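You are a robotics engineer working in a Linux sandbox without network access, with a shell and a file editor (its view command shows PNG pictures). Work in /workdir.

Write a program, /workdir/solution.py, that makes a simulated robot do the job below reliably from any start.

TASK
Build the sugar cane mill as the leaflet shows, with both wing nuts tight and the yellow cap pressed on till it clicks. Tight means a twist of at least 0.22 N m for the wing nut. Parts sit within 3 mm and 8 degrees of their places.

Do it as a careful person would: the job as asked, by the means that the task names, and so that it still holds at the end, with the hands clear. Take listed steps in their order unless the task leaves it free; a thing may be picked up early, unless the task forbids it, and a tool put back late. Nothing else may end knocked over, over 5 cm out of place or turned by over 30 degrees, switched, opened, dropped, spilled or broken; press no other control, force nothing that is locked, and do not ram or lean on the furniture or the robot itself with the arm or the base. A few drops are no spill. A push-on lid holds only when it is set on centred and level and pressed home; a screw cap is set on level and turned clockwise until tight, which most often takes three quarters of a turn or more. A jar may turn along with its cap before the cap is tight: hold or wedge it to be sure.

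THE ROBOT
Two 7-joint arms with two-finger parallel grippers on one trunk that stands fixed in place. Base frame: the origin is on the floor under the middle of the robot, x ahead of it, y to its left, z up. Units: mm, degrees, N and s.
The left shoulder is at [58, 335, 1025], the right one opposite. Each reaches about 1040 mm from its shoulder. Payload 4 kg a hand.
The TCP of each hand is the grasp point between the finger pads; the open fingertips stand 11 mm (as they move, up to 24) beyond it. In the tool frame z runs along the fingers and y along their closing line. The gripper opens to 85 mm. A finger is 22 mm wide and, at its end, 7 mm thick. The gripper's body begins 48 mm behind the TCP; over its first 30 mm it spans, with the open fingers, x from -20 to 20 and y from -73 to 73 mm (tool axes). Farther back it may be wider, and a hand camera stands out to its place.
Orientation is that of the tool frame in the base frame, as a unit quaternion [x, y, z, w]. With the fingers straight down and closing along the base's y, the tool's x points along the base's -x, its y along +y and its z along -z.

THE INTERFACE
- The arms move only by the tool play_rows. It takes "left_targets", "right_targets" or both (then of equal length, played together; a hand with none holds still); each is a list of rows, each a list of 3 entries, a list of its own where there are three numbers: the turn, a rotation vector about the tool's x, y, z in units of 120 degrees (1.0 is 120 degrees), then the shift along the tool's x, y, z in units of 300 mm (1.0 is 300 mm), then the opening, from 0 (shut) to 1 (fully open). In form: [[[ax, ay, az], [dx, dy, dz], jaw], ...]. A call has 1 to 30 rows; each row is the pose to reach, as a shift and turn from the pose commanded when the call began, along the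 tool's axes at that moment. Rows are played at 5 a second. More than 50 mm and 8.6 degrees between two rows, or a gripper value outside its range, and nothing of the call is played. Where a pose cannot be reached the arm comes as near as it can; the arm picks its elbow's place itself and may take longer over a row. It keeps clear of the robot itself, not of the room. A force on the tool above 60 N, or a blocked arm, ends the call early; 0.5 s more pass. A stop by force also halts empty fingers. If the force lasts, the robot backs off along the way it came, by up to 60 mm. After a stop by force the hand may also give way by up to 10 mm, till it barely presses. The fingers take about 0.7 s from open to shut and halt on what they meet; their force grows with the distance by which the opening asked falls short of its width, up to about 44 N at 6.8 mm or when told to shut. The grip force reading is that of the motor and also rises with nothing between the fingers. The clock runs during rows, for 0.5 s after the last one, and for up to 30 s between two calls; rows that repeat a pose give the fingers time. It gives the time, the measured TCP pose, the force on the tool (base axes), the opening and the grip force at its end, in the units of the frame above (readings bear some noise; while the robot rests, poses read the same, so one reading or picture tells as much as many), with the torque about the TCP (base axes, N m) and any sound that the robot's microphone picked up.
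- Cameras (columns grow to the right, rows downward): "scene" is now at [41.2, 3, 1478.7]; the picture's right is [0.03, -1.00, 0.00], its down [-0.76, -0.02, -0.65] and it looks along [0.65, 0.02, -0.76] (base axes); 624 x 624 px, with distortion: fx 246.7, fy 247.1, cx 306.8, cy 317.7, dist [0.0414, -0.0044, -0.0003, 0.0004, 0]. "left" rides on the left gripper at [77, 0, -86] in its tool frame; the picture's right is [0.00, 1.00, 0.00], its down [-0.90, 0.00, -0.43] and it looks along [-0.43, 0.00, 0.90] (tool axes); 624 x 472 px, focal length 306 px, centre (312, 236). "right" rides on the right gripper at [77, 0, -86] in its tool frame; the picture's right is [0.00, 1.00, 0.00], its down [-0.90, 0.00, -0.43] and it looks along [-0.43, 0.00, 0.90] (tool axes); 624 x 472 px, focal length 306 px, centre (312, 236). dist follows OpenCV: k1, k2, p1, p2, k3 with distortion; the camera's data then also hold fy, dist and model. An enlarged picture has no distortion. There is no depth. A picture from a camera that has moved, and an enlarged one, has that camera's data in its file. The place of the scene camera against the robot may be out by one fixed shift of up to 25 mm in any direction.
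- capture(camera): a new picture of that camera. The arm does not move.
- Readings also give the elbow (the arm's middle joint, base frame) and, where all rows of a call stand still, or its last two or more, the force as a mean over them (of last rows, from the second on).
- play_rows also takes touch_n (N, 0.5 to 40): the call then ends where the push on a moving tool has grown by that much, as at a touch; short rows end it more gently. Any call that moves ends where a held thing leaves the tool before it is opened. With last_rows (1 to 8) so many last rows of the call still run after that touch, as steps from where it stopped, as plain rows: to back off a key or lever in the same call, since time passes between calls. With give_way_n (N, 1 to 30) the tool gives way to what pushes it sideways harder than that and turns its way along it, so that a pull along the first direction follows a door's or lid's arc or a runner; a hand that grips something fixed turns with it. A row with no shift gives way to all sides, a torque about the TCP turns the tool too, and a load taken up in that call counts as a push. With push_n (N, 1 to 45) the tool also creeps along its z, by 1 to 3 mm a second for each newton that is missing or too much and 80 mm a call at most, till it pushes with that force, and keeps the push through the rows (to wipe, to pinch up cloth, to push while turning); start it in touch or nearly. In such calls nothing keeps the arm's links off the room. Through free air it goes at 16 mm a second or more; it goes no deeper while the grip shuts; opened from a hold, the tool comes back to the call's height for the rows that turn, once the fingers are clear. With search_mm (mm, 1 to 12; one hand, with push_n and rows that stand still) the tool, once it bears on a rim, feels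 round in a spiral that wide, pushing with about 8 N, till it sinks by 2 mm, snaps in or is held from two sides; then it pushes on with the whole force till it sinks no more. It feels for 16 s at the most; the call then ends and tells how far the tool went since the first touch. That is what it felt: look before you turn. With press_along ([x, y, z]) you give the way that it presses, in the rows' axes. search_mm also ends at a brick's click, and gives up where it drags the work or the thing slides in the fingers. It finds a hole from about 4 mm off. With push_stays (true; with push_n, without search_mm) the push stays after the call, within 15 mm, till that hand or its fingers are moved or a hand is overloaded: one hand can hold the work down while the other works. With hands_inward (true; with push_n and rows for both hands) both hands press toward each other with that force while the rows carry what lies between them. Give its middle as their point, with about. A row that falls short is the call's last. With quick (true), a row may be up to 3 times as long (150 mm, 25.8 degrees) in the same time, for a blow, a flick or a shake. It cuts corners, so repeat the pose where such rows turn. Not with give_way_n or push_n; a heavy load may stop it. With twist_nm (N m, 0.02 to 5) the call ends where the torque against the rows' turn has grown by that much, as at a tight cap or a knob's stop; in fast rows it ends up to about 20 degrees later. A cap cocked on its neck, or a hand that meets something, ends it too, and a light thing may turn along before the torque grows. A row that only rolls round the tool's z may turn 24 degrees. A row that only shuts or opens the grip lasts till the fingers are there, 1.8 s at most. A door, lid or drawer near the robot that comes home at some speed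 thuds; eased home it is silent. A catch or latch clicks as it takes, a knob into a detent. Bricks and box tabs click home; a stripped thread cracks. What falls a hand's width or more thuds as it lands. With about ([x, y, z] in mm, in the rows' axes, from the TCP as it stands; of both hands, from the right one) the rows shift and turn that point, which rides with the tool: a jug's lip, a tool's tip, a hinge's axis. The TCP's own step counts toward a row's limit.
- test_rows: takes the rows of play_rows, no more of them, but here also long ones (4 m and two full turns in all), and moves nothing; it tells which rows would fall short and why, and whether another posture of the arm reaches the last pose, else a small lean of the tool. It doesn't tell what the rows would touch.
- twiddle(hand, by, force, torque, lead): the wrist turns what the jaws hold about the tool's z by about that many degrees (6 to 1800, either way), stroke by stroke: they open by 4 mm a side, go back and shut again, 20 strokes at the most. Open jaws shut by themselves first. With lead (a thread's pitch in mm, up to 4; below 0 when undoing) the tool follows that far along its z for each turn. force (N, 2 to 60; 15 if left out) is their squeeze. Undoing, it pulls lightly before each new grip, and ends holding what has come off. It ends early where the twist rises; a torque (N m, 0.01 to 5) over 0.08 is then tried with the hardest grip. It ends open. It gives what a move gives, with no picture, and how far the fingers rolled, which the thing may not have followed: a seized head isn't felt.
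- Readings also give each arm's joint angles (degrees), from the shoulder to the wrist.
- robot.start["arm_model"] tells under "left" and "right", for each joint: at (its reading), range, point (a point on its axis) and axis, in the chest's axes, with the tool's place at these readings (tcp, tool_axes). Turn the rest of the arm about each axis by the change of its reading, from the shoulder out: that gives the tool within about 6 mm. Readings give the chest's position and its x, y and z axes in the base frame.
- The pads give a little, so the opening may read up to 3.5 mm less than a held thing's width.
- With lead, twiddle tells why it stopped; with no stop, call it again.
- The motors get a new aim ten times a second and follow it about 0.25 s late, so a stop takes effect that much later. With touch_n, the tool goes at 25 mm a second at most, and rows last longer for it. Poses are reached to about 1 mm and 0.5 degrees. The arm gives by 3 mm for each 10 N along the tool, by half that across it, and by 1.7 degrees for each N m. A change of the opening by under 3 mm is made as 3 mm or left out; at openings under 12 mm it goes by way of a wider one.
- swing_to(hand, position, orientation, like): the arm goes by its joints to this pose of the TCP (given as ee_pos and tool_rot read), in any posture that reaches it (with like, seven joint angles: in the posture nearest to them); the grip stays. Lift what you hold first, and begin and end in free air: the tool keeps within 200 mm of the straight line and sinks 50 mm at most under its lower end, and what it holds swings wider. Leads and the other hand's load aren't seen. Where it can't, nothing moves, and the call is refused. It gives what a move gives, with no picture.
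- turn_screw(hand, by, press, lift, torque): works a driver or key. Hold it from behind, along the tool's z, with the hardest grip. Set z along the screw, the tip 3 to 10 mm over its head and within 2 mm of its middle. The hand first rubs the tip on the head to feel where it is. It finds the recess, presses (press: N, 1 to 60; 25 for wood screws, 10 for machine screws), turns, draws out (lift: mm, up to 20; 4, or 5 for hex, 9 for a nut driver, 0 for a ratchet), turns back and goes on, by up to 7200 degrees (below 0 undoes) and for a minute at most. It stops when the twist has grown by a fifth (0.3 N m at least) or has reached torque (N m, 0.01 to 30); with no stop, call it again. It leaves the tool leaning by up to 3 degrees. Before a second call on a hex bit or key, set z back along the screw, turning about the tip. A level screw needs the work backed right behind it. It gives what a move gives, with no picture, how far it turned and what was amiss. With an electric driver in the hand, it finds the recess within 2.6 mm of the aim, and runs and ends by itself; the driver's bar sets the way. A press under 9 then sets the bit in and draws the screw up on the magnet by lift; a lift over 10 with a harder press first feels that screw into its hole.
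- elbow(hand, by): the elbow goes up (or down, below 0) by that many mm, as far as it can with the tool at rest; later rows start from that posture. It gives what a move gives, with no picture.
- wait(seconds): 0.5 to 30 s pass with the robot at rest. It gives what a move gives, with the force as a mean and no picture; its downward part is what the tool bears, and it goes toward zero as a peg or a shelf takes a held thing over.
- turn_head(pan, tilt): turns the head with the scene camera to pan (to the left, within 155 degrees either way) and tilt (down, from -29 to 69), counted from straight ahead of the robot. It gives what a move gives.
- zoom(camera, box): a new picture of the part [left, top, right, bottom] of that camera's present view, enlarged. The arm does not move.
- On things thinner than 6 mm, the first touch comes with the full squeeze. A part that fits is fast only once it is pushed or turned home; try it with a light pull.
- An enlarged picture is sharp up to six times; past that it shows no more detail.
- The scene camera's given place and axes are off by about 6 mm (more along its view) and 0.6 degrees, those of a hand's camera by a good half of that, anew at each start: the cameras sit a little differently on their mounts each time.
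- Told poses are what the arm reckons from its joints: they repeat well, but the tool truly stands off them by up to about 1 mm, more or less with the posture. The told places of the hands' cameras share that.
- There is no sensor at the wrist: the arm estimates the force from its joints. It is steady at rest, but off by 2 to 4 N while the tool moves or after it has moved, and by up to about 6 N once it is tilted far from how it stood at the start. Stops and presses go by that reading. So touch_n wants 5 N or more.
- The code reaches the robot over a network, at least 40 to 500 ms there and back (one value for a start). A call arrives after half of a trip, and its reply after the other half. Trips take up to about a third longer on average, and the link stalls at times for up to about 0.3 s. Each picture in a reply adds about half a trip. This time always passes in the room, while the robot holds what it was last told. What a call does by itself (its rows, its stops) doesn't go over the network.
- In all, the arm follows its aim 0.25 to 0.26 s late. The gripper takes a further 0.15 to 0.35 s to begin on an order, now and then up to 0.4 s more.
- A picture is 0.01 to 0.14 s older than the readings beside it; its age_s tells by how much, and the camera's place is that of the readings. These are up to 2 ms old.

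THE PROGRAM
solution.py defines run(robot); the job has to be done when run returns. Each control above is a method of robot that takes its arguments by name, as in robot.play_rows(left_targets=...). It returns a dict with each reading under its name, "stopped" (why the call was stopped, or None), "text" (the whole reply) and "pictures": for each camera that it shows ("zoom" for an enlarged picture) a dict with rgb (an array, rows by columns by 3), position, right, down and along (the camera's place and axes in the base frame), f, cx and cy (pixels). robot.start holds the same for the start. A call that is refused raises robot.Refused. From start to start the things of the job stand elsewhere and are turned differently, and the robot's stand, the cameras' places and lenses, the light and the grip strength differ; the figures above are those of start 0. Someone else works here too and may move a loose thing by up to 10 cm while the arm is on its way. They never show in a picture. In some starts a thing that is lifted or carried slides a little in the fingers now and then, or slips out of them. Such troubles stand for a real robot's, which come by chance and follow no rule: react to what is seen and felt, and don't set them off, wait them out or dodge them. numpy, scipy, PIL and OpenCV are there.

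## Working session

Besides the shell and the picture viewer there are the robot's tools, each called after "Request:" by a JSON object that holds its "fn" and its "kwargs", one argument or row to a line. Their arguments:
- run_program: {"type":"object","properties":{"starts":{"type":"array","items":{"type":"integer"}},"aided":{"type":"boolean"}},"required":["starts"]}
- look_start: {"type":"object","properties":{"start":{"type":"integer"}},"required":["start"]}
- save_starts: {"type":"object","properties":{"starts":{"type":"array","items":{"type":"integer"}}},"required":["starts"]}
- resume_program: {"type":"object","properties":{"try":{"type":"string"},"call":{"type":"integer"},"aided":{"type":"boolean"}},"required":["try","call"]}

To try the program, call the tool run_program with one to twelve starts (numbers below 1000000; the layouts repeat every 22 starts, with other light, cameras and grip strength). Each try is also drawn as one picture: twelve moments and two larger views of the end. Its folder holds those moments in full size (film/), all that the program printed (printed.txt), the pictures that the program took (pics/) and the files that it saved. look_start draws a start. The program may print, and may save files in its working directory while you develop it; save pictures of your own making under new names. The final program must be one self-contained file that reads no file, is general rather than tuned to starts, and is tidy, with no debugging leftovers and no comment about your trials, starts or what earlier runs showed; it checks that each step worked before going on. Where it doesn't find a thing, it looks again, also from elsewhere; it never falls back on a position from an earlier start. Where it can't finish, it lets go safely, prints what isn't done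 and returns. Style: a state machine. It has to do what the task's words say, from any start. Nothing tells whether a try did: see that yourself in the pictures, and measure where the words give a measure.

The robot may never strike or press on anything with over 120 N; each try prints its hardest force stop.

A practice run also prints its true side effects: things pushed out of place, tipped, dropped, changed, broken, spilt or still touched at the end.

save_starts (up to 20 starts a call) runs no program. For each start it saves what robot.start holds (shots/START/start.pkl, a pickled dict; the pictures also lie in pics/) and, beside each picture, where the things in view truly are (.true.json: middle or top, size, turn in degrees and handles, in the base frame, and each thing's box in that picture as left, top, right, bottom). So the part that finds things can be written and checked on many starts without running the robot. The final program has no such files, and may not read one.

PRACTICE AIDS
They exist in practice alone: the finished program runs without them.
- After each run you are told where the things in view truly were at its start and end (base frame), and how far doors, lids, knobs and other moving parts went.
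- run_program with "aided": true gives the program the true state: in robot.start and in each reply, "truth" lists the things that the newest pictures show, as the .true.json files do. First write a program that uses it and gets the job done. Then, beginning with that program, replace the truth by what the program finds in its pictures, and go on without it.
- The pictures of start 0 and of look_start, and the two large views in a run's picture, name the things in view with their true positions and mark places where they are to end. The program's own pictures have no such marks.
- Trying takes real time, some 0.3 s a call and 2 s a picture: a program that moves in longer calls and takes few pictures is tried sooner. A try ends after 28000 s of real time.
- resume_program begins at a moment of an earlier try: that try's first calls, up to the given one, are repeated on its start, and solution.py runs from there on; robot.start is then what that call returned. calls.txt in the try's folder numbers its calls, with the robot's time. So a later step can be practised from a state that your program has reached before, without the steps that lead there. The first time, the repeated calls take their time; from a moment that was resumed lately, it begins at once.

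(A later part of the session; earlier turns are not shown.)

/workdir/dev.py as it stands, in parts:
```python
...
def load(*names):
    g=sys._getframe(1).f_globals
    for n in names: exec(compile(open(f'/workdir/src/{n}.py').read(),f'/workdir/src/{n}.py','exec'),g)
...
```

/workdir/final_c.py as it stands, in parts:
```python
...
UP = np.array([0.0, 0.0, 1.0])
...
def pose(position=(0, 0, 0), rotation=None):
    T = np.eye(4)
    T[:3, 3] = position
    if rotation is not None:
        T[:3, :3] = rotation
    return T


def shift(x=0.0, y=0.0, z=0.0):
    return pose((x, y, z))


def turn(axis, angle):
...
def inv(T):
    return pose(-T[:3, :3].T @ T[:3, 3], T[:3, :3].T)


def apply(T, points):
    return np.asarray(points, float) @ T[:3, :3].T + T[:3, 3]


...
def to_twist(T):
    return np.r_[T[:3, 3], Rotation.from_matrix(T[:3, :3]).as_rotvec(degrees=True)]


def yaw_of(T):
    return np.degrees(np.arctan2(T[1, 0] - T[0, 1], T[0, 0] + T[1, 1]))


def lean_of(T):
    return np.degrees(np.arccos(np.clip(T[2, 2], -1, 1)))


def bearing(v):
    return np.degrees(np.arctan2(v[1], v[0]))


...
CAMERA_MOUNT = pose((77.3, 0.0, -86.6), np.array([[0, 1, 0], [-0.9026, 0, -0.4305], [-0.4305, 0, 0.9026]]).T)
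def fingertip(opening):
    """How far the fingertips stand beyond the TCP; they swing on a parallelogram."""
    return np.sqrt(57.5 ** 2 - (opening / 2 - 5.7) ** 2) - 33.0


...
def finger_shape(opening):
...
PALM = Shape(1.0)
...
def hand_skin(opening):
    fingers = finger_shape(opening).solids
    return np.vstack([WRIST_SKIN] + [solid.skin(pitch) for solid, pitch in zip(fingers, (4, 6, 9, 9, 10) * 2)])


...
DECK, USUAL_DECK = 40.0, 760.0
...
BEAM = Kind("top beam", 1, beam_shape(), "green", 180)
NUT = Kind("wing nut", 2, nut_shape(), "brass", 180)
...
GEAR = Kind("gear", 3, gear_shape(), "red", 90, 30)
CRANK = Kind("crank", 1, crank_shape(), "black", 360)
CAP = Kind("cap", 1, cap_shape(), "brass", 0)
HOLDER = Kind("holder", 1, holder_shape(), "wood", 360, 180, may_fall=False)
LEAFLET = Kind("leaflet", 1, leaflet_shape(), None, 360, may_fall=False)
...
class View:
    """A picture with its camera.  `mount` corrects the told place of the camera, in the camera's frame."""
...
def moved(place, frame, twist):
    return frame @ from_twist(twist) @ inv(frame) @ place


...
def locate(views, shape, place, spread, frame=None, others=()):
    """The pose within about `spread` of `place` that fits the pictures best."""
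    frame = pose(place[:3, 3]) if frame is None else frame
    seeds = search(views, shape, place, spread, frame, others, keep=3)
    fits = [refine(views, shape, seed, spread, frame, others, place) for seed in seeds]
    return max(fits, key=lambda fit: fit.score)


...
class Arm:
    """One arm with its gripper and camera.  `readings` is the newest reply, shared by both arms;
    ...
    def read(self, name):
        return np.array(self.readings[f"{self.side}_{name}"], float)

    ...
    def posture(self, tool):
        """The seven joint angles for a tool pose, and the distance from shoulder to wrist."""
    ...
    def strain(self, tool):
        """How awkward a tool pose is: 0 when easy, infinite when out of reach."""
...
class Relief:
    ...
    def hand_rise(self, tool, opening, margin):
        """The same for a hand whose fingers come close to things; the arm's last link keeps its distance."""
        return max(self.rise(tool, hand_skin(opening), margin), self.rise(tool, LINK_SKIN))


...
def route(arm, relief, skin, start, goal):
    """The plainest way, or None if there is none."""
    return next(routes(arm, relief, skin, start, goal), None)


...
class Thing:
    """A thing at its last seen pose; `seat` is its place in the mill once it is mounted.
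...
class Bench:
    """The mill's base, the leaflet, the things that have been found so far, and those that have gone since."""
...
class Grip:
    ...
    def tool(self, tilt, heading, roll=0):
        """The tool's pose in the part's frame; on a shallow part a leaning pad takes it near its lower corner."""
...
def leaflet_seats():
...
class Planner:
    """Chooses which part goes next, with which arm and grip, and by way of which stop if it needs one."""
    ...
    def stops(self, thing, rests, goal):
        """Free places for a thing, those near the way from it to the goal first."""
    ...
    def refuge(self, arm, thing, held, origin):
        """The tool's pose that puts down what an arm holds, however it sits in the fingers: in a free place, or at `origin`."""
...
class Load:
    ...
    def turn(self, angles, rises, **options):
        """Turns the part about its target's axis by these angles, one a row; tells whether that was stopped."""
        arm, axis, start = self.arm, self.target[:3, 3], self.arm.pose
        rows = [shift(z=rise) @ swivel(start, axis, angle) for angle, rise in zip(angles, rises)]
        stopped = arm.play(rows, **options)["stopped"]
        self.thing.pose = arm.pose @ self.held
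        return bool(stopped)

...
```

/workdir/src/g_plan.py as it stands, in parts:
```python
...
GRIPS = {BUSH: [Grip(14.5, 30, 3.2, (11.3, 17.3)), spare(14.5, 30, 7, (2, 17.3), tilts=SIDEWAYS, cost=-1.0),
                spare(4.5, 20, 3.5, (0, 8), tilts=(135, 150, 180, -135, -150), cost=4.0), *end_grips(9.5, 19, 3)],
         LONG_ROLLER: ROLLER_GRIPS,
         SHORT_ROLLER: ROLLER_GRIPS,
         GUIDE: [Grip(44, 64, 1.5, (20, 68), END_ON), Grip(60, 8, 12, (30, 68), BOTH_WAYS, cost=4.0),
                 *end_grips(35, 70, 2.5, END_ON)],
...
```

View /workdir/v/s69.png

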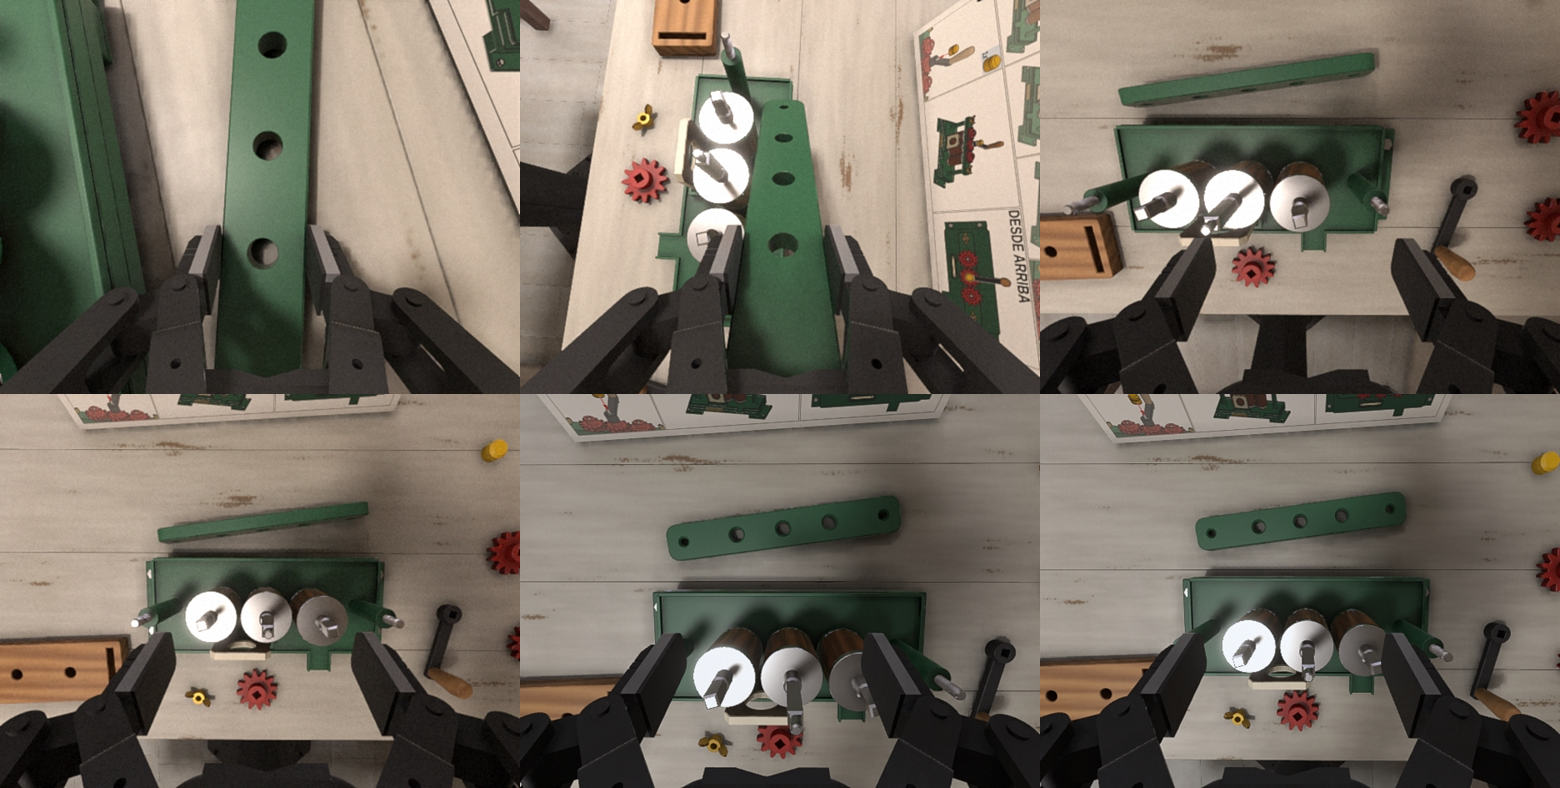

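```bash
cd /workdir && cat src/c_vision.py | sed -n 1,222p; sed -n 120,250p src/g_plan.py
```

```text
# ------------------------------------------------------------------ pictures and edge fits

class View:
    """A picture with its camera.  `mount` corrects the told place of the camera, in the camera's frame."""

    def __init__(self, picture, mount=np.eye(4)):
        self.rgb = np.ascontiguousarray(picture["rgb"], np.uint8)
        axes = np.array([picture["right"], picture["down"], picture["along"]], float).T
        self.told = pose(picture["position"], Rotation.from_matrix(axes).as_matrix())
        self.pose = self.told @ mount
        self.focal = np.array([picture["f"], picture.get("fy", picture["f"])], float)
        self.centre = np.array([picture["cx"], picture["cy"]], float) - 0.5
        self.distortion = None if picture.get("dist") is None else np.array(picture["dist"], float)
        self.size = np.array(self.rgb.shape[1::-1])
        self.log = np.log(self.rgb.astype(np.float32) + 24)
        self.blockers, self.tool = [], None
        self._maps = None

    @property
    def pixels(self):
        return np.stack(np.meshgrid(*map(np.arange, self.size)), -1)

    @property
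    def eye(self):
        return self.pose[:3, 3]

    def project(self, points):
        local = (np.asarray(points, float) - self.eye) @ self.pose[:3, :3]
        xy = local[..., :2] / np.maximum(local[..., 2:], 1.0)
        if self.distortion is not None:
            r2 = np.minimum(np.sum(xy ** 2, -1, keepdims=True), 4.0)
            xy = xy * (1 + self.distortion[0] * r2 + self.distortion[1] * r2 ** 2)
        return xy * self.focal + self.centre

    def ground(self, pixels, z):
        """Where the rays of these pixels meet the level z."""
        xy = straight = (np.asarray(pixels, float) - self.centre) / self.focal
        if self.distortion is not None:
            for _ in range(6):
                r2 = np.sum(xy ** 2, -1, keepdims=True)
                xy = straight / (1 + self.distortion[0] * r2 + self.distortion[1] * r2 ** 2)
        rays = np.concatenate([xy, np.ones_like(xy[..., :1])], -1) @ self.pose[:3, :3].T
        return self.eye + rays * (z - self.eye[2]) / np.minimum(rays[..., 2:], -1e-3)

    def shows(self, pixels, border=3):
        return np.all((pixels >= border) & (pixels <= self.size - 1 - border), -1)

    def scale(self, point):
        """Pixels per mm at that point."""
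        return self.focal[0] / max((point - self.eye) @ self.pose[:3, 2], 1.0)

    def unhidden(self, points, others=()):
        free = np.ones(len(points), bool)
        for shape, place in list(self.blockers) + list(others):
            back = inv(place)
            eye, local = apply(back, self.eye), apply(back, points)
            for solid in shape.solids:
                free[free] = solid.chord(eye, local[free], 0.4) < 1.2
        return free

    def edges(self, shape, place, others=(), most=900):
        """The visible edge points of a placed shape, in the shape's frame."""
        points, tangents = shape.edges_from(apply(inv(place), self.eye))
        keep = np.flatnonzero(self.shows(self.project(apply(place, points))))
        keep = keep[self.unhidden(apply(place, points[keep]), others)]
        if len(keep) > most:
            keep = keep[np.linspace(0, len(keep) - 1, most).astype(int)]
        return points[keep], tangents[keep]

    def noise(self):
        return self.edge_maps()[1]

    def edge_maps(self):
        """For a weak and a strong threshold and for 8 directions: the distance to the nearest edge."""
        if self._maps is None:
            smooth = cv2.GaussianBlur(self.log, (0, 0), 1.0)
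            gx = cv2.Sobel(smooth, cv2.CV_32F, 1, 0, scale=1 / 8)
            gy = cv2.Sobel(smooth, cv2.CV_32F, 0, 1, scale=1 / 8)
            xx, xy, yy = (gx * gx).mean(2), (gx * gy).mean(2), (gy * gy).mean(2)
            angle = 0.5 * np.arctan2(2 * xy, xx - yy)
            strength = np.sqrt(0.5 * (xx + yy + np.hypot(xx - yy, 2 * xy)))
            floor = max(float(np.percentile(strength, 35)), 0.0025)
            gain = 100 * np.minimum(strength / floor, 300)
            thin = cv2.Canny((gain * np.cos(angle)).astype(np.int16), (gain * np.sin(angle)).astype(np.int16),
                             300, 300, L2gradient=True) > 0
            maps = np.empty((2, 8) + thin.shape, np.float32)
            for way in range(8):
                aligned = thin & (np.abs(wrap(np.degrees(angle) - 22.5 * way, 180)) < 22.5)
                for level, least in enumerate((3, 9)):
                    gaps = np.uint8(~(aligned & (strength > least * floor)))
                    maps[level, way] = cv2.distanceTransform(gaps, cv2.DIST_L2, 3)
            self._maps = maps, floor
        return self._maps

    def normals(self, points, tangents):
        pixels = self.project(points)
        along = self.project(points + 0.1 * tangents) - pixels
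        along /= np.maximum(np.linalg.norm(along, axis=-1, keepdims=True), 1e-9)
        return pixels, along[..., ::-1] * [1, -1]

    def steps_across(self, pixels, normals, reach):
        """The edges on each normal within `reach` pixels: their offsets, and weights from 0 to 1."""
        span = np.arange(-reach - 3, reach + 4, dtype=np.float32)
        profile = 0
        for side in (-1.5, 0.0, 1.5):
            middle = pixels + side * normals[:, ::-1] * [1, -1]
            grid = (middle[:, None] + span[None, :, None] * normals[:, None]).astype(np.float32)
            profile = profile + cv2.remap(self.log, grid, None, cv2.INTER_CUBIC, borderMode=cv2.BORDER_REPLICATE)
        slope = np.sqrt(np.mean(gaussian_filter1d(profile / 3, 0.9, axis=1, order=1) ** 2, 2))
        left, mid, right = slope[:, 2:-4], slope[:, 3:-3], slope[:, 4:-2]
        offsets = span[3:-3] + np.clip(0.5 * (right - left) / np.maximum(2 * mid - left - right, 1e-9), -1, 1)
        weights = mid ** 2 / (mid ** 2 + (3.5 * self.noise()) ** 2)
        return offsets, np.where((mid > left) & (mid >= right), weights, 0)


class Fit:
    """A fitted pose; `score` is the share of the model's visible edges that the pictures bear out."""

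    def __init__(self, place, score, count):
        self.pose, self.score, self.count = place, score, count

    @property
    def evidence(self):
        """Ranks different shapes: edges that are there count for a fit, and missing ones against it."""
        return (self.score - 0.45) * self.count


def moved(place, frame, twist):
    return frame @ from_twist(twist) @ inv(frame) @ place


def search(views, shape, place, spread, frame=None, others=(), keep=1):
    """A wide search round `place`: `spread` bounds the six shifts and turns in `frame`.  Gives the best poses."""
    frame = pose(place[:3, 3]) if frame is None else frame
    spread = np.array(spread, float)
    data = []
    for view in views:
        points, tangents = view.edges(shape, place, others, 260)
        if len(points):
            local = inv(frame) @ place
            data.append((view, apply(local, points), tangents @ local[:3, :3].T, view.scale(frame[:3, 3])))
    if not data:
        return [place]

    def scores(twists, blur):
        spin = frame[:3, :3] @ Rotation.from_rotvec(twists[:, 3:], degrees=True).as_matrix()
        total = 0
        for view, points, tangents, scale in data:
            world = points @ spin.transpose(0, 2, 1) + apply(frame, twists[:, :3])[:, None]
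            pixels, normals = view.normals(world, tangents @ spin.transpose(0, 2, 1))
            way = np.rint(np.arctan2(normals[..., 1], normals[..., 0]) * 8 / np.pi).astype(int) % 8
            u, v = np.moveaxis(np.clip(np.rint(pixels).astype(int), 0, view.size - 1), -1, 0)
            gaps = view.edge_maps()[0][:, way, v, u] / max(blur * scale, 1.0)
            total = total + np.sum(np.mean(1 / (1 + gaps ** 2), 0) * view.shows(pixels, 0), 1)
        return total

    random = np.random.default_rng(0)
    radius = np.median(np.linalg.norm(data[0][1], axis=1))
    per_mm = np.r_[np.ones(3), np.full(3, 57.3 / radius)]
    twists = random.uniform(-1, 1, (2500, 6)) * spread
    twists[0] = 0
    blur = np.clip(np.max(spread / per_mm) / 5, 0.5, 3.0)
    for _ in range(5):
        seeds = []
        for twist in twists[np.argsort(-scores(twists, blur))[:200]]:
            if len(seeds) < 10 and all(np.max(np.abs(twist - seed) / per_mm) > 0.7 * blur for seed in seeds):
                seeds.append(twist)
        jitter = random.normal(size=(len(seeds), 60, 6)) * np.minimum(0.7 * blur * per_mm, spread / 2)
        jitter[:, 0] = 0
        twists = np.clip((np.array(seeds)[:, None] + jitter).reshape(-1, 6), -spread, spread)
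        blur = max(0.65 * blur, 0.25)
    return [moved(place, frame, seed) for seed in seeds[:keep]]


def refine(views, shape, place, sigma, frame=None, others=(), prior=None, reach=0.8):
    """Pulls the shape's edges onto the nearest edges of the pictures; `sigma` ties it to the pose `prior`."""
    prior = place if prior is None else prior
    frame = pose(prior[:3, 3]) if frame is None else frame
    stiffness = np.diag(1 / np.maximum(sigma, 1e-3) ** 2)
    twist = to_twist(inv(frame) @ place @ inv(prior) @ frame)
    support = np.zeros(0)
    for width in (reach, reach / 2, reach / 4, 0.0):
        place = moved(prior, frame, twist)
        found = []
        for view in views:
            points, tangents = view.edges(shape, place, others)
            if len(points) < 5:
                continue
            pixels, normals = view.normals(apply(place, points), tangents @ place[:3, :3].T)
            scale = view.scale(apply(place, points).mean(0))
            blur = max(width * scale, 0.1 * scale, 0.8)
            offsets, weights = view.steps_across(pixels, normals, int(3 * blur) + 2)
            slopes = np.stack([
                np.sum((view.project(apply(moved(prior, frame, twist + 0.01 * d), points)) - pixels) * normals, 1) / 0.01
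                for d in np.eye(6)], 1)
            found.append((offsets, weights, slopes, blur, scale))
        if not found:
            return Fit(place, 0.0, 0)
        step = np.zeros(6)
        for _ in range(5):
            lhs, rhs, support = stiffness.copy(), -stiffness @ twist, []
            for offsets, weights, slopes, blur, scale in found:
                miss = offsets - (slopes @ step)[:, None]
                likely = weights * np.exp(-0.5 * (miss / blur) ** 2)
                best = np.arange(len(miss)), likely.argmax(1)
                trust = likely[best] * min(1.0, 40 / len(miss)) / (0.5 * blur) ** 2
                lhs += slopes.T @ (slopes * trust[:, None])
                rhs += slopes.T @ (trust * offsets[best])
                support.append((weights * np.exp(-0.5 * (miss / max(1.2, 0.2 * scale)) ** 2)).max(1))
            step = np.linalg.solve(lhs, rhs)
        twist, support = twist + step, np.concatenate(support)
    return Fit(moved(prior, frame, twist), float(support.mean()), len(support))


def locate(views, shape, place, spread, frame=None, others=()):
    """The pose within about `spread` of `place` that fits the pictures best."""
    frame = pose(place[:3, 3]) if frame is None else frame
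    seeds = search(views, shape, place, spread, frame, others, keep=3)
    fits = [refine(views, shape, seed, spread, frame, others, place) for seed in seeds]
    return max(fits, key=lambda fit: fit.score)
                    break
    return found


class Plan:
    """One arm takes a thing and puts it down: in its seat, or else somewhere better."""

    def __init__(self, thing, pick, put, seat):
        self.thing, self.pick, self.put, self.seat, self.arm = thing, pick, put, seat, pick.arm
        self.held = inv(pick.grip.tool(pick.tilt, pick.heading))
        self.goal = put.tool @ self.held
        swing = self.arm.heading(pick.tool) - self.arm.heading(put.tool)
        self.hover = shift(z=HOVER) @ pick.tool
        distance, angle = apart(self.arm.pose, self.hover)
        self.at_hand = distance < 30 and angle < 25
        self.cost = pick.cost + put.cost + 0.5 * self.arm.parked + (swing / 140) ** 2 - 2.0 * self.at_hand

    @property
    def skin(self):
        return np.r_[hand_skin(round(self.pick.grip.width)), apply(self.held, self.thing.kind.skin)]


def pairings(thing, picks, puts, period, seat=None):
    """Each pick with the cheapest put that holds the part in the same way."""
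    def key(hold):
        return hold.arm, hold.grip, hold.tilt, hold.heading % period

    best = {key(put): put for put in sorted(puts, key=lambda put: -put.cost)}
    return [Plan(thing, pick, best[key(pick)], seat) for pick in picks if key(pick) in best]


class Planner:
    """Chooses which part goes next, with which arm and grip, and by way of which stop if it needs one."""

    def __init__(self, arms, bench):
        self.arms, self.bench = arms, bench

    def way_out(self, thing):
        """The shift that draws a thing out from under the deck, so that it can be lifted."""
        bench = self.bench
        if thing.points[:, 2].min() > bench.level + 3:
            return np.eye(4)
        deck = Relief(bench.mill, [apply(bench.mill, solid.points) for solid in BASE.shape.solids])
        outward = bench.mill[:3, 0] * np.sign(apply(inv(bench.mill), thing.middle)[0])
        shifts = (pose(distance * outward) for distance in range(0, 130, 6))
        return next((out for out in shifts if deck.rise(out @ thing.pose, thing.kind.skin, 3) < 15), np.eye(4))

    def picks(self, thing):
        return holds(self.arms, self.bench.relief(), thing.kind, thing.pose, HOVER, True)

    def mountings(self, thing, seat):
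        """The holds at a seat; a hand that leans backward sees the part at a flat angle, which costs."""
        found = holds(self.arms, self.bench.relief(thing), seat.kind, self.bench.mill @ seat.pose, seat.entry + 15, False)
        for hold in found:
            hold.cost += (min(hold.tilt, 0) / 14) ** 2
        return [hold for hold in found if hold.grip.mounts and seat.tilts[0] <= hold.tilt <= seat.tilts[1]]

    def hole(self, kind, place):
        """The holder's hole as a seat, if a stop is in one."""
        if kind in ROLLERS and place[2, 2] > 0.99 and place[2, 3] > self.bench.level + 3:
            return Seat(0, kind, inv(self.bench.mill) @ place, 15.6, 15, 130)
        return None

    def cheapest(self, plans):
        """The cheapest of these plans, all for one thing, that has a way from the pick to the put; a high way adds to its cost."""
        if plans:
            relief, out = self.bench.relief(plans[0].thing), self.way_out(plans[0].thing)
            for plan in sorted(plans, key=lambda plan: plan.cost)[:30]:
                if stops := route(plan.arm, relief, plan.skin, out @ plan.pick.tool, plan.put.tool):
                    plan.cost += (np.mean(stops, 0)[2, 3] - plan.put.tool[2, 3]) / 40
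                    return plan
        return None

    def direct(self, thing, mountings):
        """The best way straight into a seat; `mountings` are the holds at each of the seats."""
        picks, spinning = self.picks(thing), thing.pose[2, 2] < 0.9 and not thing.kind.outline
        return self.cheapest([plan for seat, puts in mountings.items()
                              for plan in pairings(thing, picks, puts, 15 if spinning else seat.period, seat)])

    def stops(self, thing, rests, goal):
        """Free places for a thing, those near the way from it to the goal first."""
        bench, kind, relief = self.bench, thing.kind, self.bench.relief(thing)
        spots = apply(bench.mill, list(itertools.product(range(-160, 161, 40), range(-450, 451, 50), [-DECK])))
        spots = [spot for spot in spots if min(arm.strain(hand_pose(spot + 60 * UP, bearing(spot))) for arm in self.arms) < 1.5]
        spots.sort(key=lambda spot: np.linalg.norm(spot - thing.middle) + 1.5 * np.linalg.norm(spot - goal))
        for rest in rests:
            upright = rest[2, 2] > 0.99
            if upright and kind in ROLLERS:
                places = [holder.pose @ shift(x, 0, 6.4) for holder in bench.loose(HOLDER) for x in HOLDER_HOLES]
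                yield from (place for place in places if relief.rise(place @ shift(z=16), kind.skin, 3) < 17)
            centred = pose(-apply(rest, kind.middle) * [1, 1, 0]) @ rest
            spins = [0] if upright and kind.outline < 90 else range(0, kind.outline if upright else 360, 45)
            places = (pose(spot) @ turn("z", yaw_of(bench.mill) + spin) @ centred for spot in spots for spin in spins)
            yield from itertools.islice((place for place in places if relief.rise(place, kind.skin, 32) < 1
                                         and bench.holds(apply(place, kind.hull.points), 25).all()), 40)

    def detour(self, thing, mountings):
        """A way to a stop from which the thing goes into a seat, or can be stood up, or where it lies better than now."""
        kind, here, picks, relief = thing.kind, thing.pose, self.picks(thing), self.bench.relief(thing)
        goal, period = apply(self.bench.mill, next(iter(mountings)).pose[:3, 3]), kind.outline or 15
        cramped = relief.rise(here, kind.skin, 28) > 1
        rests = sorted((rest for rest in kind.rests if lean_of(rest) < lean_of(here) + 5 + 90 * cramped), key=lean_of)
        found, standing = [], []
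        for stop in self.stops(thing, rests, goal) if picks else ():
            puts = holds(self.arms, relief, kind, stop, HOVER, False)
            standing += puts if lean_of(stop) < 5 else []
            if plan := self.cheapest(pairings(thing, picks, puts, period)):
                thing.pose = plan.goal
                wobbly = kind in ROLLERS and lean_of(stop) < 5 and not self.hole(kind, stop)
                if onward := self.direct(thing, mountings):
                    found.append((plan.cost + onward.cost + 20 * wobbly, plan))
                elif lean_of(stop) > 5 and (onward := self.cheapest(pairings(thing, self.picks(thing), standing, period))):
                    found.append((plan.cost + onward.cost + 50, plan))
                elif lean_of(stop) < lean_of(here) - 30 or cramped:
                    found.append((plan.cost + 100 + lean_of(stop), plan))
                thing.pose = here
                if sum(cost < 100 for cost, _ in found) > 8 or found and found[-1][0] < 10:
                    break
        return min(found, key=lambda entry: entry[0])[1] if found else None

    def plan(self, things, seats):
        """The best plan for any of these things; those that have fallen go first, while there is most room."""
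        fallen = [thing for thing in things if self.bench.astray(thing)]
        for group in (fallen, [thing for thing in things if thing not in fallen]):
            mountings = {thing: {seat: self.mountings(thing, seat) for seat in seats if seat.kind is thing.kind} for thing in group}
            plans = [plan for thing in group if (plan := self.direct(thing, mountings[thing]))]
            if plans:
                return min(plans, key=lambda plan: plan.cost)
            if plan := next(filter(None, (self.detour(thing, mountings[thing]) for thing in group)), None):
                return plan
        return None
```

```bash
cd /workdir && cat > z1.py <<'E'
import json,sys,time,numpy as np
from PIL import Image
exec(open('final_c.py').read())
def view(n,run='038_start69'):
    d=json.load(open(f'runs/{run}/pics/{n}.json'));d['rgb']=np.array(Image.open(f'runs/{run}/pics/{n}.png').convert('RGB'))
    v=View(d);v.tool=v.told@inv(CAMERA_MOUNT);v.blockers=[(finger_shape(41),v.tool),(PALM,v.tool)];return v
a,b=view('235_zoom'),view('238_zoom')
f=max((locate([a],BEAM.shape,pose([777,10,720])@turn('z',y),[8,8,3,1,1,4]) for y in(-107,73)),key=lambda f:f.score)
held=inv(a.tool)@f.pose;print(f.score,f.pose[:3,3],to_twist(held).round(1),'tool lean',lean_of(-a.tool),a.tool[:3,3],b.tool[:3,3])
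def bp(tool): return pose(apply(tool,(fingertip(42)-6)*UP))@turn('z',bearing(tool[:3,1])-90)
fr=bp(b.tool);pl=b.tool@held
for spread in ([0,.5,9,4,8,3],[5,1,5,3,4,6],[14,2,14,9,35,15]):
    t=time.time();g=locate([b],BEAM.shape,pl,spread,fr);print(spread,round(g.score,2),g.count,to_twist(inv(fr)@g.pose@inv(pl)@fr).round(1),round(time.time()-t,1))
for sw in range(-60,61,15):
    p2=moved(pl,fr,np.array([0,0,0,0,sw,0.]));g=locate([b],BEAM.shape,p2,[6,2,9,3,9,4],fr);print(sw,round(g.score,2),g.count,to_twist(inv(fr)@g.pose@inv(pl)@fr).round(1))
E
python z1.py
```

```text
0.8287991618368158 [780.7001502   10.90994692 720.13712292] [ 36.9   5.4  55.1 168.3   2.1  45.8] tool lean 30.784083070983765 [763.76152528 -46.38650639 749.336151  ] [699.63941909 -71.51379429 947.31400737]
[0, 0.5, 9, 4, 8, 3] 0.25 458 [ 0.  -0.2 -9.   4.  -7.7  3.2] 0.3
[5, 1, 5, 3, 4, 6] 0.32 364 [-2.7  0.5  0.2  1.9 -4.7 -4.3] 0.3
[14, 2, 14, 9, 35, 15] 0.46 448 [ -2.5  -0.   -4.7  -1.1 -34.7   3.7] 0.2
-60 0.48 451 [ -5.7   1.6   6.   -1.4 -49.9   3.3]
-45 0.8 445 [ -3.    0.2  -4.9  -4.9 -43.    0.5]
-30 0.67 445 [ -2.8   0.1  -5.7  -5.  -42.    0.5]
-15 0.35 449 [ -2.4   0.1  -9.   -0.4 -24.1   4.9]
0 0.29 399 [-2.4  0.5 -8.8  0.9 -8.9  1.8]
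15 0.34 331 [-3.1  0.5 -0.4  0.7 10.6 -5.6]
30 0.34 370 [-3.9  0.5 -8.5 -2.8 28.3 -2.4]
45 0.33 369 [-5.2  1.1 -7.5 -1.  51.4 -4.7]
60 0.34 369 [-5.3  1.2 -7.5  0.  51.7 -5. ]
```

```bash
cd /workdir && cat off.py | head -40; echo ------; cat w3.py | head -60; grep -n "rests" src/b_models.py | head
```

```text
from dev import *
import re
load('a_geom','b_models','c_vision','d_colour','e_motion','f_bench','g_plan','h_scout','i_load','j_job')
START=pickle.load(open('shots/0/start.pkl','rb'))
def rdir(run): return min(glob.glob(f'runs/{run.rstrip("/")}*'),key=len)
def state(run,n):
    S=pickle.load(open(rdir(run)+'/states.pkl','rb'));d=S[max(k for k in S if k<=n)]
    b=Bench(d['mill']);b.fixtures=[(LEAFLET.shape,p) for p in d['fix']];seats=leaflet_seats();b.open=list(seats)
    for nm,p,k in d['things']:
        t=Thing([q for q in PARTS+(HOLDER,) if q.name==nm][0],p);b.things.append(t)
        if k is not None: t.seat=seats[k];b.open.remove(t.seat)
    b.d=d;b.arms=[Arm(None,h,START) for h in('left','right')];return b
def hview(run,n,b=None,sag=True):
    b=b or state(run,n);p=pic(callpics(run)[n]);last={}
    for l in open(rdir(run)+'/log.txt'):
        m=re.match(r' *(\d+) +[\d.]+ +([lr]) \w+ \d+ .*?\[([-\d. ]+)\] w([\d.]+)',l)
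        if m and int(m.group(1))<=n: last[m.group(2)]=(np.array(m.group(3).split(),float),float(m.group(4)))
    s=min(last,key=lambda s:np.linalg.norm(last[s][0]-p['position']));i='lr'.index(s)
    v=View(p,b.d['mounts'][i]);g=b.d.get('sag',(0,0))[i]*sag
    v.pose,v.tool=shift(z=-g)@v.pose,shift(z=-g)@v.told@inv(CAMERA_MOUNT);v.opening=last[s][1]
    v.blockers=[(finger_shape(round(v.opening)),v.tool),(PALM,v.tool)];return v
------
# w3.py seed n kind...: chains of plans for parts that have fallen at random
from off import *
import time,sys
seed,N=int(sys.argv[1]),int(sys.argv[2]);rng=np.random.default_rng(seed)
RUNS=['032_start46','032_start48','032_start49','032_start51','032_start52','032_start54','032_start58','032_start60','034_start50','034_start62','034_start21']
for name in sys.argv[3:]:
    kind=[k for k in PARTS if k.name.replace(' ','_')==name][0];out=[]
    for i in range(N):
        run=RUNS[rng.integers(len(RUNS))];S=pickle.load(open(rdir(run)+'/states.pkl','rb'))
        for n in sorted(S):
            b=state(run,n)
            if b.open and b.loose(kind) and any(s.kind is kind and s.step==b.open[0].step for s in b.open): break
        t=b.loose(kind)[0];P=Planner(b.arms,b);seats=[s for s in b.open if s.step==b.open[0].step];relief=b.relief(t)
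        rests=[r for r in kind.rests if lean_of(r)>4]
        while True:
            r=rests[rng.integers(len(rests))];xy=[rng.uniform(-185,220),rng.uniform(-380,380)]
            p=b.mill@shift(*xy,-DECK)@turn('z',rng.uniform(0,360))@pose(-apply(r,kind.middle)*[1,1,0])@r
            if relief.rise(p,kind.skin,1)<1: break
        t.pose=p;chain=[];t0=time.time()
        for k in range(5):
            plan=P.plan([t],seats)
            if not plan:
                sc=Scout.__new__(Scout);sc.arms=b.arms;sc.bench=b
                try: way=sc.pose_on(t.top,0,P.escapes(t))[2];t.pose=pose(way)@t.pose;chain.append('drag');continue
                except Trouble: chain.append('STUCK');break
            if plan.seat: chain.append('OK');break
            t.pose=plan.goal;chain.append('%d'%lean_of(t.pose))
        print(name,run[9:],n,np.round(xy),round(lean_of(p)),round(yaw_of(inv(b.mill)@p@inv(r))),' '.join(chain),'%.0fs'%(time.time()-t0),flush=True)
239:        self.rests = resting_poses(shape, self.outline) if may_fall else [np.eye(4)]
259:NUT.rests.append(shift(z=9) @ turn("x", 90))
```

```bash
cd /workdir && cat > z2.py <<'E'
exec(open('z1.py').read().split("for spread")[0].replace("open('final_c.py').read()","''.join(open(p).read() for p in sorted(__import__('glob').glob('src/[a-j]_*.py')))"))
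import pickle
START=pickle.load(open('shots/0/start.pkl','rb'))
arms=[Arm(None,h,dict(START)) for h in('left','right')]
B=Bench(pose([640,-10,760]));B.fixtures=[(LEAFLET.shape,B.mill@shift(250,0,-DECK)@turn('z',5))]
def put(k,x,y,yaw): B.things.append(Thing(k,pose([x,y,720])@turn('z',yaw)));return B.things[-1]
for k,x,y,w in[(GEAR,512,1,38),(GEAR,710,-351,0),(GEAR,583,-392,0),(CRANK,625,-270,167),(NUT,501,85,-116),(NUT,517,483,0),(CAP,845,-316,0),(HOLDER,541,313,-87)]: put(k,x,y,w)
for s in leaflet_seats():
    if s.step<5: t=Thing(s.kind,B.mill@s.pose);t.seat=s;B.things.append(t)
T=put(BEAM,0,0,0);origin=f.pose;arm=arms[1];arm.readings['right_grip_width']=41.;P=Planner(arms,B)
seat=[s for s in leaflet_seats() if s.step==5][0]
for name,h in(('old',held),('swung',inv(b.tool)@locate([b],BEAM.shape,moved(pl,fr,np.array([0,0,0,0,-45,0.])),[6,2,9,3,9,4],fr).pose)):
  for up in (0,30):
    arm.pose=shift(z=up)@b.tool;T.pose=arm.pose@h
    t=time.time();r=P.refuge(arm,T,h,origin)
    print(name,up,'strain',arm.strain(arm.pose),arm.posture(arm.pose),None if r is None else (r@h)[:3,3].round(),round(time.time()-t,1),'seat strains',[round(arm.strain(B.mill@seat.pose@turn('z',k)@inv(h)),1) for k in(0,180)])
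  relief=B.relief(T);st=list(P.stops(T,sorted(BEAM.rests,key=lean_of)[:1],T.middle));print(len(st))
  for s in st[:12]+[origin]:
    tools=[s@turn('z',k)@inv(h) for k in(0,180)];tool=min(tools,key=arm.strain)
    print('  ',s[:3,3].round(),round(yaw_of(s)),round(arm.strain(tool),1),round(tool[2,1],2),round(relief.hand_rise(tool,51,4),1),bool(route(arm,relief,np.r_[hand_skin(51),apply(h,BEAM.skin)],arm.pose,tool)))
E
python z2.py
```

```text
0.8287991618368158 [780.7001502   10.90994692 720.13712292] [ 36.9   5.4  55.1 168.3   2.1  45.8] tool lean 30.784083070983765 [763.76152528 -46.38650639 749.336151  ] [699.63941909 -71.51379429 947.31400737]
old 0 strain 0.4983368578765066 (array([  7.90803001,  55.30375299,   0.        ,  45.1683485 ,
       -33.46817801,  78.65012719,  91.88148666]), 679.9610432953806) [781.  11. 720.] 0.2 seat strains [np.float64(0.5), inf]
old 30 strain 0.667960742949667 (array([  7.90803001,  54.45650132,   0.        ,  41.42665745,
       -33.04992684,  82.48807492,  89.33076243]), 688.6154671371571) [781.  11. 720.] 0.2 seat strains [np.float64(0.5), inf]
18
   [760. 290. 720.] 0 inf -0.09 -4.9 False
   [760. 290. 720.] 90 inf -0.09 -4.9 False
   [720. 340. 720.] 90 inf -0.09 -4.9 False
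   [720. 340. 720.] 135 inf -0.09 -4.9 False
   [680. 340. 720.] 90 inf -0.09 -4.9 False
   [760. 340. 720.] 0 inf -0.09 -4.9 False
   [760. 340. 720.] 45 inf -0.09 -4.9 False
   [760. 340. 720.] 90 inf -0.09 -4.9 False
   [760. 340. 720.] 135 inf -0.09 -4.9 False
   [720. 390. 720.] 90 inf -0.09 -4.9 False
   [720. 390. 720.] 135 inf -0.09 -4.9 False
   [680. 390. 720.] 90 inf -0.09 -4.9 False
   [781.  11. 720.] 73 1.2 -0.09 -2.1 True
swung 0 strain 0.4983368578765066 (array([  7.90803001,  55.30375299,   0.        ,  45.1683485 ,
       -33.46817801,  78.65012719,  91.88148666]), 679.9610432953806) [720. 135. 808.] 0.2 seat strains [np.float64(2.4), inf]
swung 30 strain 0.667960742949667 (array([  7.90803001,  54.45650132,   0.        ,  41.42665745,
       -33.04992684,  82.48807492,  89.33076243]), 688.6154671371571) [720. 135. 808.] 0.2 seat strains [np.float64(2.4), inf]
18
   [760. 290. 720.] 0 inf -0.01 28.1 False
   [760. 290. 720.] 90 inf -0.01 14.1 False
   [680. 340. 720.] 90 4.3 -0.01 125.1 True
   [720. 340. 720.] 90 inf -0.01 59.7 False
   [720. 340. 720.] 135 inf -0.01 201.0 False
   [760. 340. 720.] 0 inf -0.01 28.1 False
   [760. 340. 720.] 45 inf -0.01 46.1 False
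   [760. 340. 720.] 90 inf -0.01 14.1 False
   [760. 340. 720.] 135 inf -0.01 2972.1 False
   [680. 390. 720.] 90 inf -0.01 108.5 True
   [720. 390. 720.] 90 inf -0.01 34.7 False
   [720. 390. 720.] 135 inf -0.01 201.0 False
   [781.  11. 720.] 73 2.7 -0.01 29.2 True
```

```bash
cd /workdir && cat > z3.py <<'E'
from off import *
import json
for g in GRIPS[BEAM]:
    print(g.point[0],[(t,h,apply(g.tool(t,h),(fingertip(42)-6)*UP).round(1).tolist()) for t,h in((0,0),(30,0),(30,180),(-20,0))])
arms=[Arm(None,h,dict(START)) for h in('left','right')]
import glob,re
E
python z3.py; ls shots | tr '\n' ' '; python - <<'E'
import json
d=json.load(open('/workdir/shots/3/pics/000_scene.true.json'));print(json.dumps(d)[:900])
E
grep -h "plan top beam" runs/03[2-6]*/log.txt | cut -c1-150 | awk '{$1="";$2="";print}' | uniq | head -50
```

```text
0.0 [(0, 0, [0.0, 0.0, 8.0]), (30, 0, [2.9, 0.0, 10.5]), (30, 180, [-2.9, 0.0, 10.5]), (-20, 0, [-2.1, 0.0, 9.6])]
30.0 [(0, 0, [30.0, 0.0, 8.0]), (30, 0, [32.9, 0.0, 10.5]), (30, 180, [27.1, 0.0, 10.5]), (-20, 0, [27.9, 0.0, 9.6])]
-30.0 [(0, 0, [-30.0, 0.0, 8.0]), (30, 0, [-27.1, 0.0, 10.5]), (30, 180, [-32.9, 0.0, 10.5]), (-20, 0, [-32.1, 0.0, 9.6])]
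0 1 10 11 12 13 14 15 16 17 18 19 2 3 4 5 6 7 8 9 {"time_s": 0.0, "things": [{"name": "brass bush", "centre": [765.0, 327.0, 729.0], "size": [30.0, 30.0, 19.0], "yaw": -133.0, "tilt": 0, "foot_top_z": [720.0, 739.0], "box": [228, 321, 235, 329]}, {"name": "short roller", "centre": [690.0, 267.0, 782.0], "size": [50.0, 50.0, 124.0], "yaw": 160.0, "tilt": 0, "foot_top_z": [720.0, 844.0], "box": [232, 318, 249, 345]}, {"name": "red gear wheel", "centre": [512.0, 1.0, 731.0], "size": [61.0, 61.0, 22.0], "yaw": 38.0, "tilt": 0, "foot_top_z": [720.0, 742.0], "box": [302, 379, 321, 397]}, {"name": "brass bush", "centre": [483.0, -248.0, 729.0], "size": [30.0, 30.0, 19.0], "yaw": -123.0, "tilt": 0, "foot_top_z": [720.0, 739.0], "box": [386, 394, 397, 404]}, {"name": "long drive roller", "centre": [659.0, 451.0, 796.0], "size": [50.0, 50.0, 152.0], "yaw": 27.0, "tilt": 0, "foot_top_z": [720.0, 872.0], "box": [176, 316, 198, 349]}, {"name": "red 
  plan top beam [534. 55.7 728.4] lean0 right w 42 tilt 10 roll -6 open 58 cost5.3 seat [-0. -0. 80.] cpu0.3
  plan top beam [533.1 54.6 728.4] lean0 right w 42 tilt 10 roll -6 open 58 cost2.7 seat [-0. -0. 80.] cpu0.2
  plan top beam [490.3 -7.5 728.6] lean0 left w 42 tilt 0 roll 0 open 58 cost0.7 seat [-0. 0. 80.] cpu0.2
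  plan top beam [488.8 -7.8 728.6] lean0 left w 42 tilt 0 roll 0 open 58 cost-1.3 seat [-0. 0. 80.] cpu0.2
  plan top beam [486.8 89.5 727.9] lean0 left w 42 tilt 0 roll 0 open 58 cost0.8 seat [-0. 0. 80.] cpu0.2
  plan top beam [485.3 88.8 727.9] lean0 left w 42 tilt 0 roll 0 open 58 cost-1.2 seat [-0. 0. 80.] cpu0.2
  plan top beam [525.4 -41.4 731.4] lean0 right w 42 tilt 0 roll -6 open 58 cost2.9 seat [ 0. 0. 80.] cpu0.2
  plan top beam [525.3 -41.5 731.4] lean0 right w 42 tilt 0 roll -6 open 58 cost0.4 seat [ 0. 0. 80.] cpu0.2
  plan top beam [527.5 -36.6 728.3] lean0 right w 42 tilt 10 roll -6 open 58 cost4.7 seat [ 0. 0. 80.] cpu0.3
  plan top beam [527.5 -36.9 728.3] lean0 right w 42 tilt 10 roll -6 open 58 cost2.2 seat [ 0. 0. 80.] cpu0.2
  plan top beam [524.6 -23.5 728.4] lean0 right w 42 tilt 0 roll -6 open 58 cost2.9 seat [ 0. 0. 80.] cpu0.2
  plan top beam [524.3 -23.7 728.4] lean0 right w 42 tilt 0 roll -6 open 58 cost0.4 seat [ 0. 0. 80.] cpu0.2
  plan top beam [759.5 23.5 730.1] lean0 left w 42 tilt 30 roll -6 open 58 cost7.0 seat [ 0. -0. 80.] cpu0.2
  plan top beam [760.1 24. 730.1] lean0 left w 42 tilt 30 roll -6 open 58 cost4.9 seat [ 0. -0. 80.] cpu0.2
  plan top beam [461.9 433.3 729.6] lean0 left w 42 tilt -10 roll 6 open 58 cost3.9 seat [ 0. 0. 80.] cpu0.3
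  plan top beam [461.4 428.6 729.6] lean0 left w 42 tilt 0 roll 6 open 58 cost1.1 seat [ 0. 0. 80.] cpu0.2
  plan top beam [ 542.8 -154.3 730. ] lean0 right w 42 tilt 0 roll -6 open 58 cost5.3 seat [ 0. -0. 80.] cpu0.3
  plan top beam [ 543.3 -153.7 730. ] lean0 right w 42 tilt 0 roll -6 open 58 cost2.8 seat [ 0. -0. 80.] cpu0.3
  plan top beam [ 476.8 -343.6 729.2] lean0 right w 42 tilt 0 roll 0 open 58 cost0.8 seat [ 0. -0. 80.] cpu0.2
  plan top beam [ 477.2 -343.6 729.2] lean0 right w 42 tilt 0 roll 0 open 58 cost-1.2 seat [ 0. -0. 80.] cpu0.2
  plan top beam [527.9 106.6 728.1] lean0 left w 42 tilt 0 roll 6 open 58 cost2.5 seat [-0. 0. 80.] cpu0.3
  plan top beam [527.9 106.2 728.1] lean0 left w 42 tilt 0 roll 6 open 58 cost0.5 seat [-0. 0. 80.] cpu0.2
  plan top beam [486. 55. 728.1] lean0 left w 42 tilt 0 roll 0 open 58 cost1.9 seat [-0. 0. 80.] cpu0.2
  plan top beam [491.3 -16. 728.8] lean0 left w 42 tilt 0 roll 0 open 58 cost0.8 seat [ 0. 0. 80.] cpu0.3
  plan top beam [490.5 -16.3 728.8] lean0 left w 42 tilt 0 roll 0 open 58 cost-1.2 seat [ 0. 0. 80.] cpu0.2
  plan top beam [513.3 41.5 728.1] lean0 right w 42 tilt 10 roll 0 open 58 cost4.2 seat [ 0. 0. 80.] cpu0.3
  plan top beam [512.5 41.1 728.1] lean0 right w 42 tilt 10 roll 0 open 58 cost1.7 seat [ 0. 0. 80.] cpu0.2
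  plan top beam [495.2 83.1 730.4] lean5 left w 42 tilt 0 roll 0 open 58 cost0.9 seat [ 0. 0. 80.] cpu0.3
  plan top beam [777.8 8.7 728.8] lean0 right w 42 tilt 30 roll 0 open 58 cost3.7 seat [-0. 0. 80.] cpu0.3
  plan top beam [777.3 9.7 728.8] lean0 right w 42 tilt 30 roll 0 open 58 cost1.3 seat [-0. 0. 80.] cpu0.2
  plan top beam [765.6 -30.2 728.8] lean0 right w 42 tilt 20 roll 0 open 53 cost5.5 seat [-0. 0. 80.] cpu0.2
  plan top beam [ 476.8 -345.2 729.7] lean0 right w 42 tilt 0 roll 0 open 58 cost0.8 seat [ 0. 0. 80.] cpu0.3
  plan top beam [ 476.5 -344. 729.7] lean0 right w 42 tilt 0 roll 0 open 58 cost-1.2 seat [ 0. 0. 80.] cpu0.2
  plan top beam [ 483.4 -312.7 729.7] lean0 right w 42 tilt 0 roll 0 open 58 cost0.8 seat [ 0. 0. 80.] cpu0.2
```

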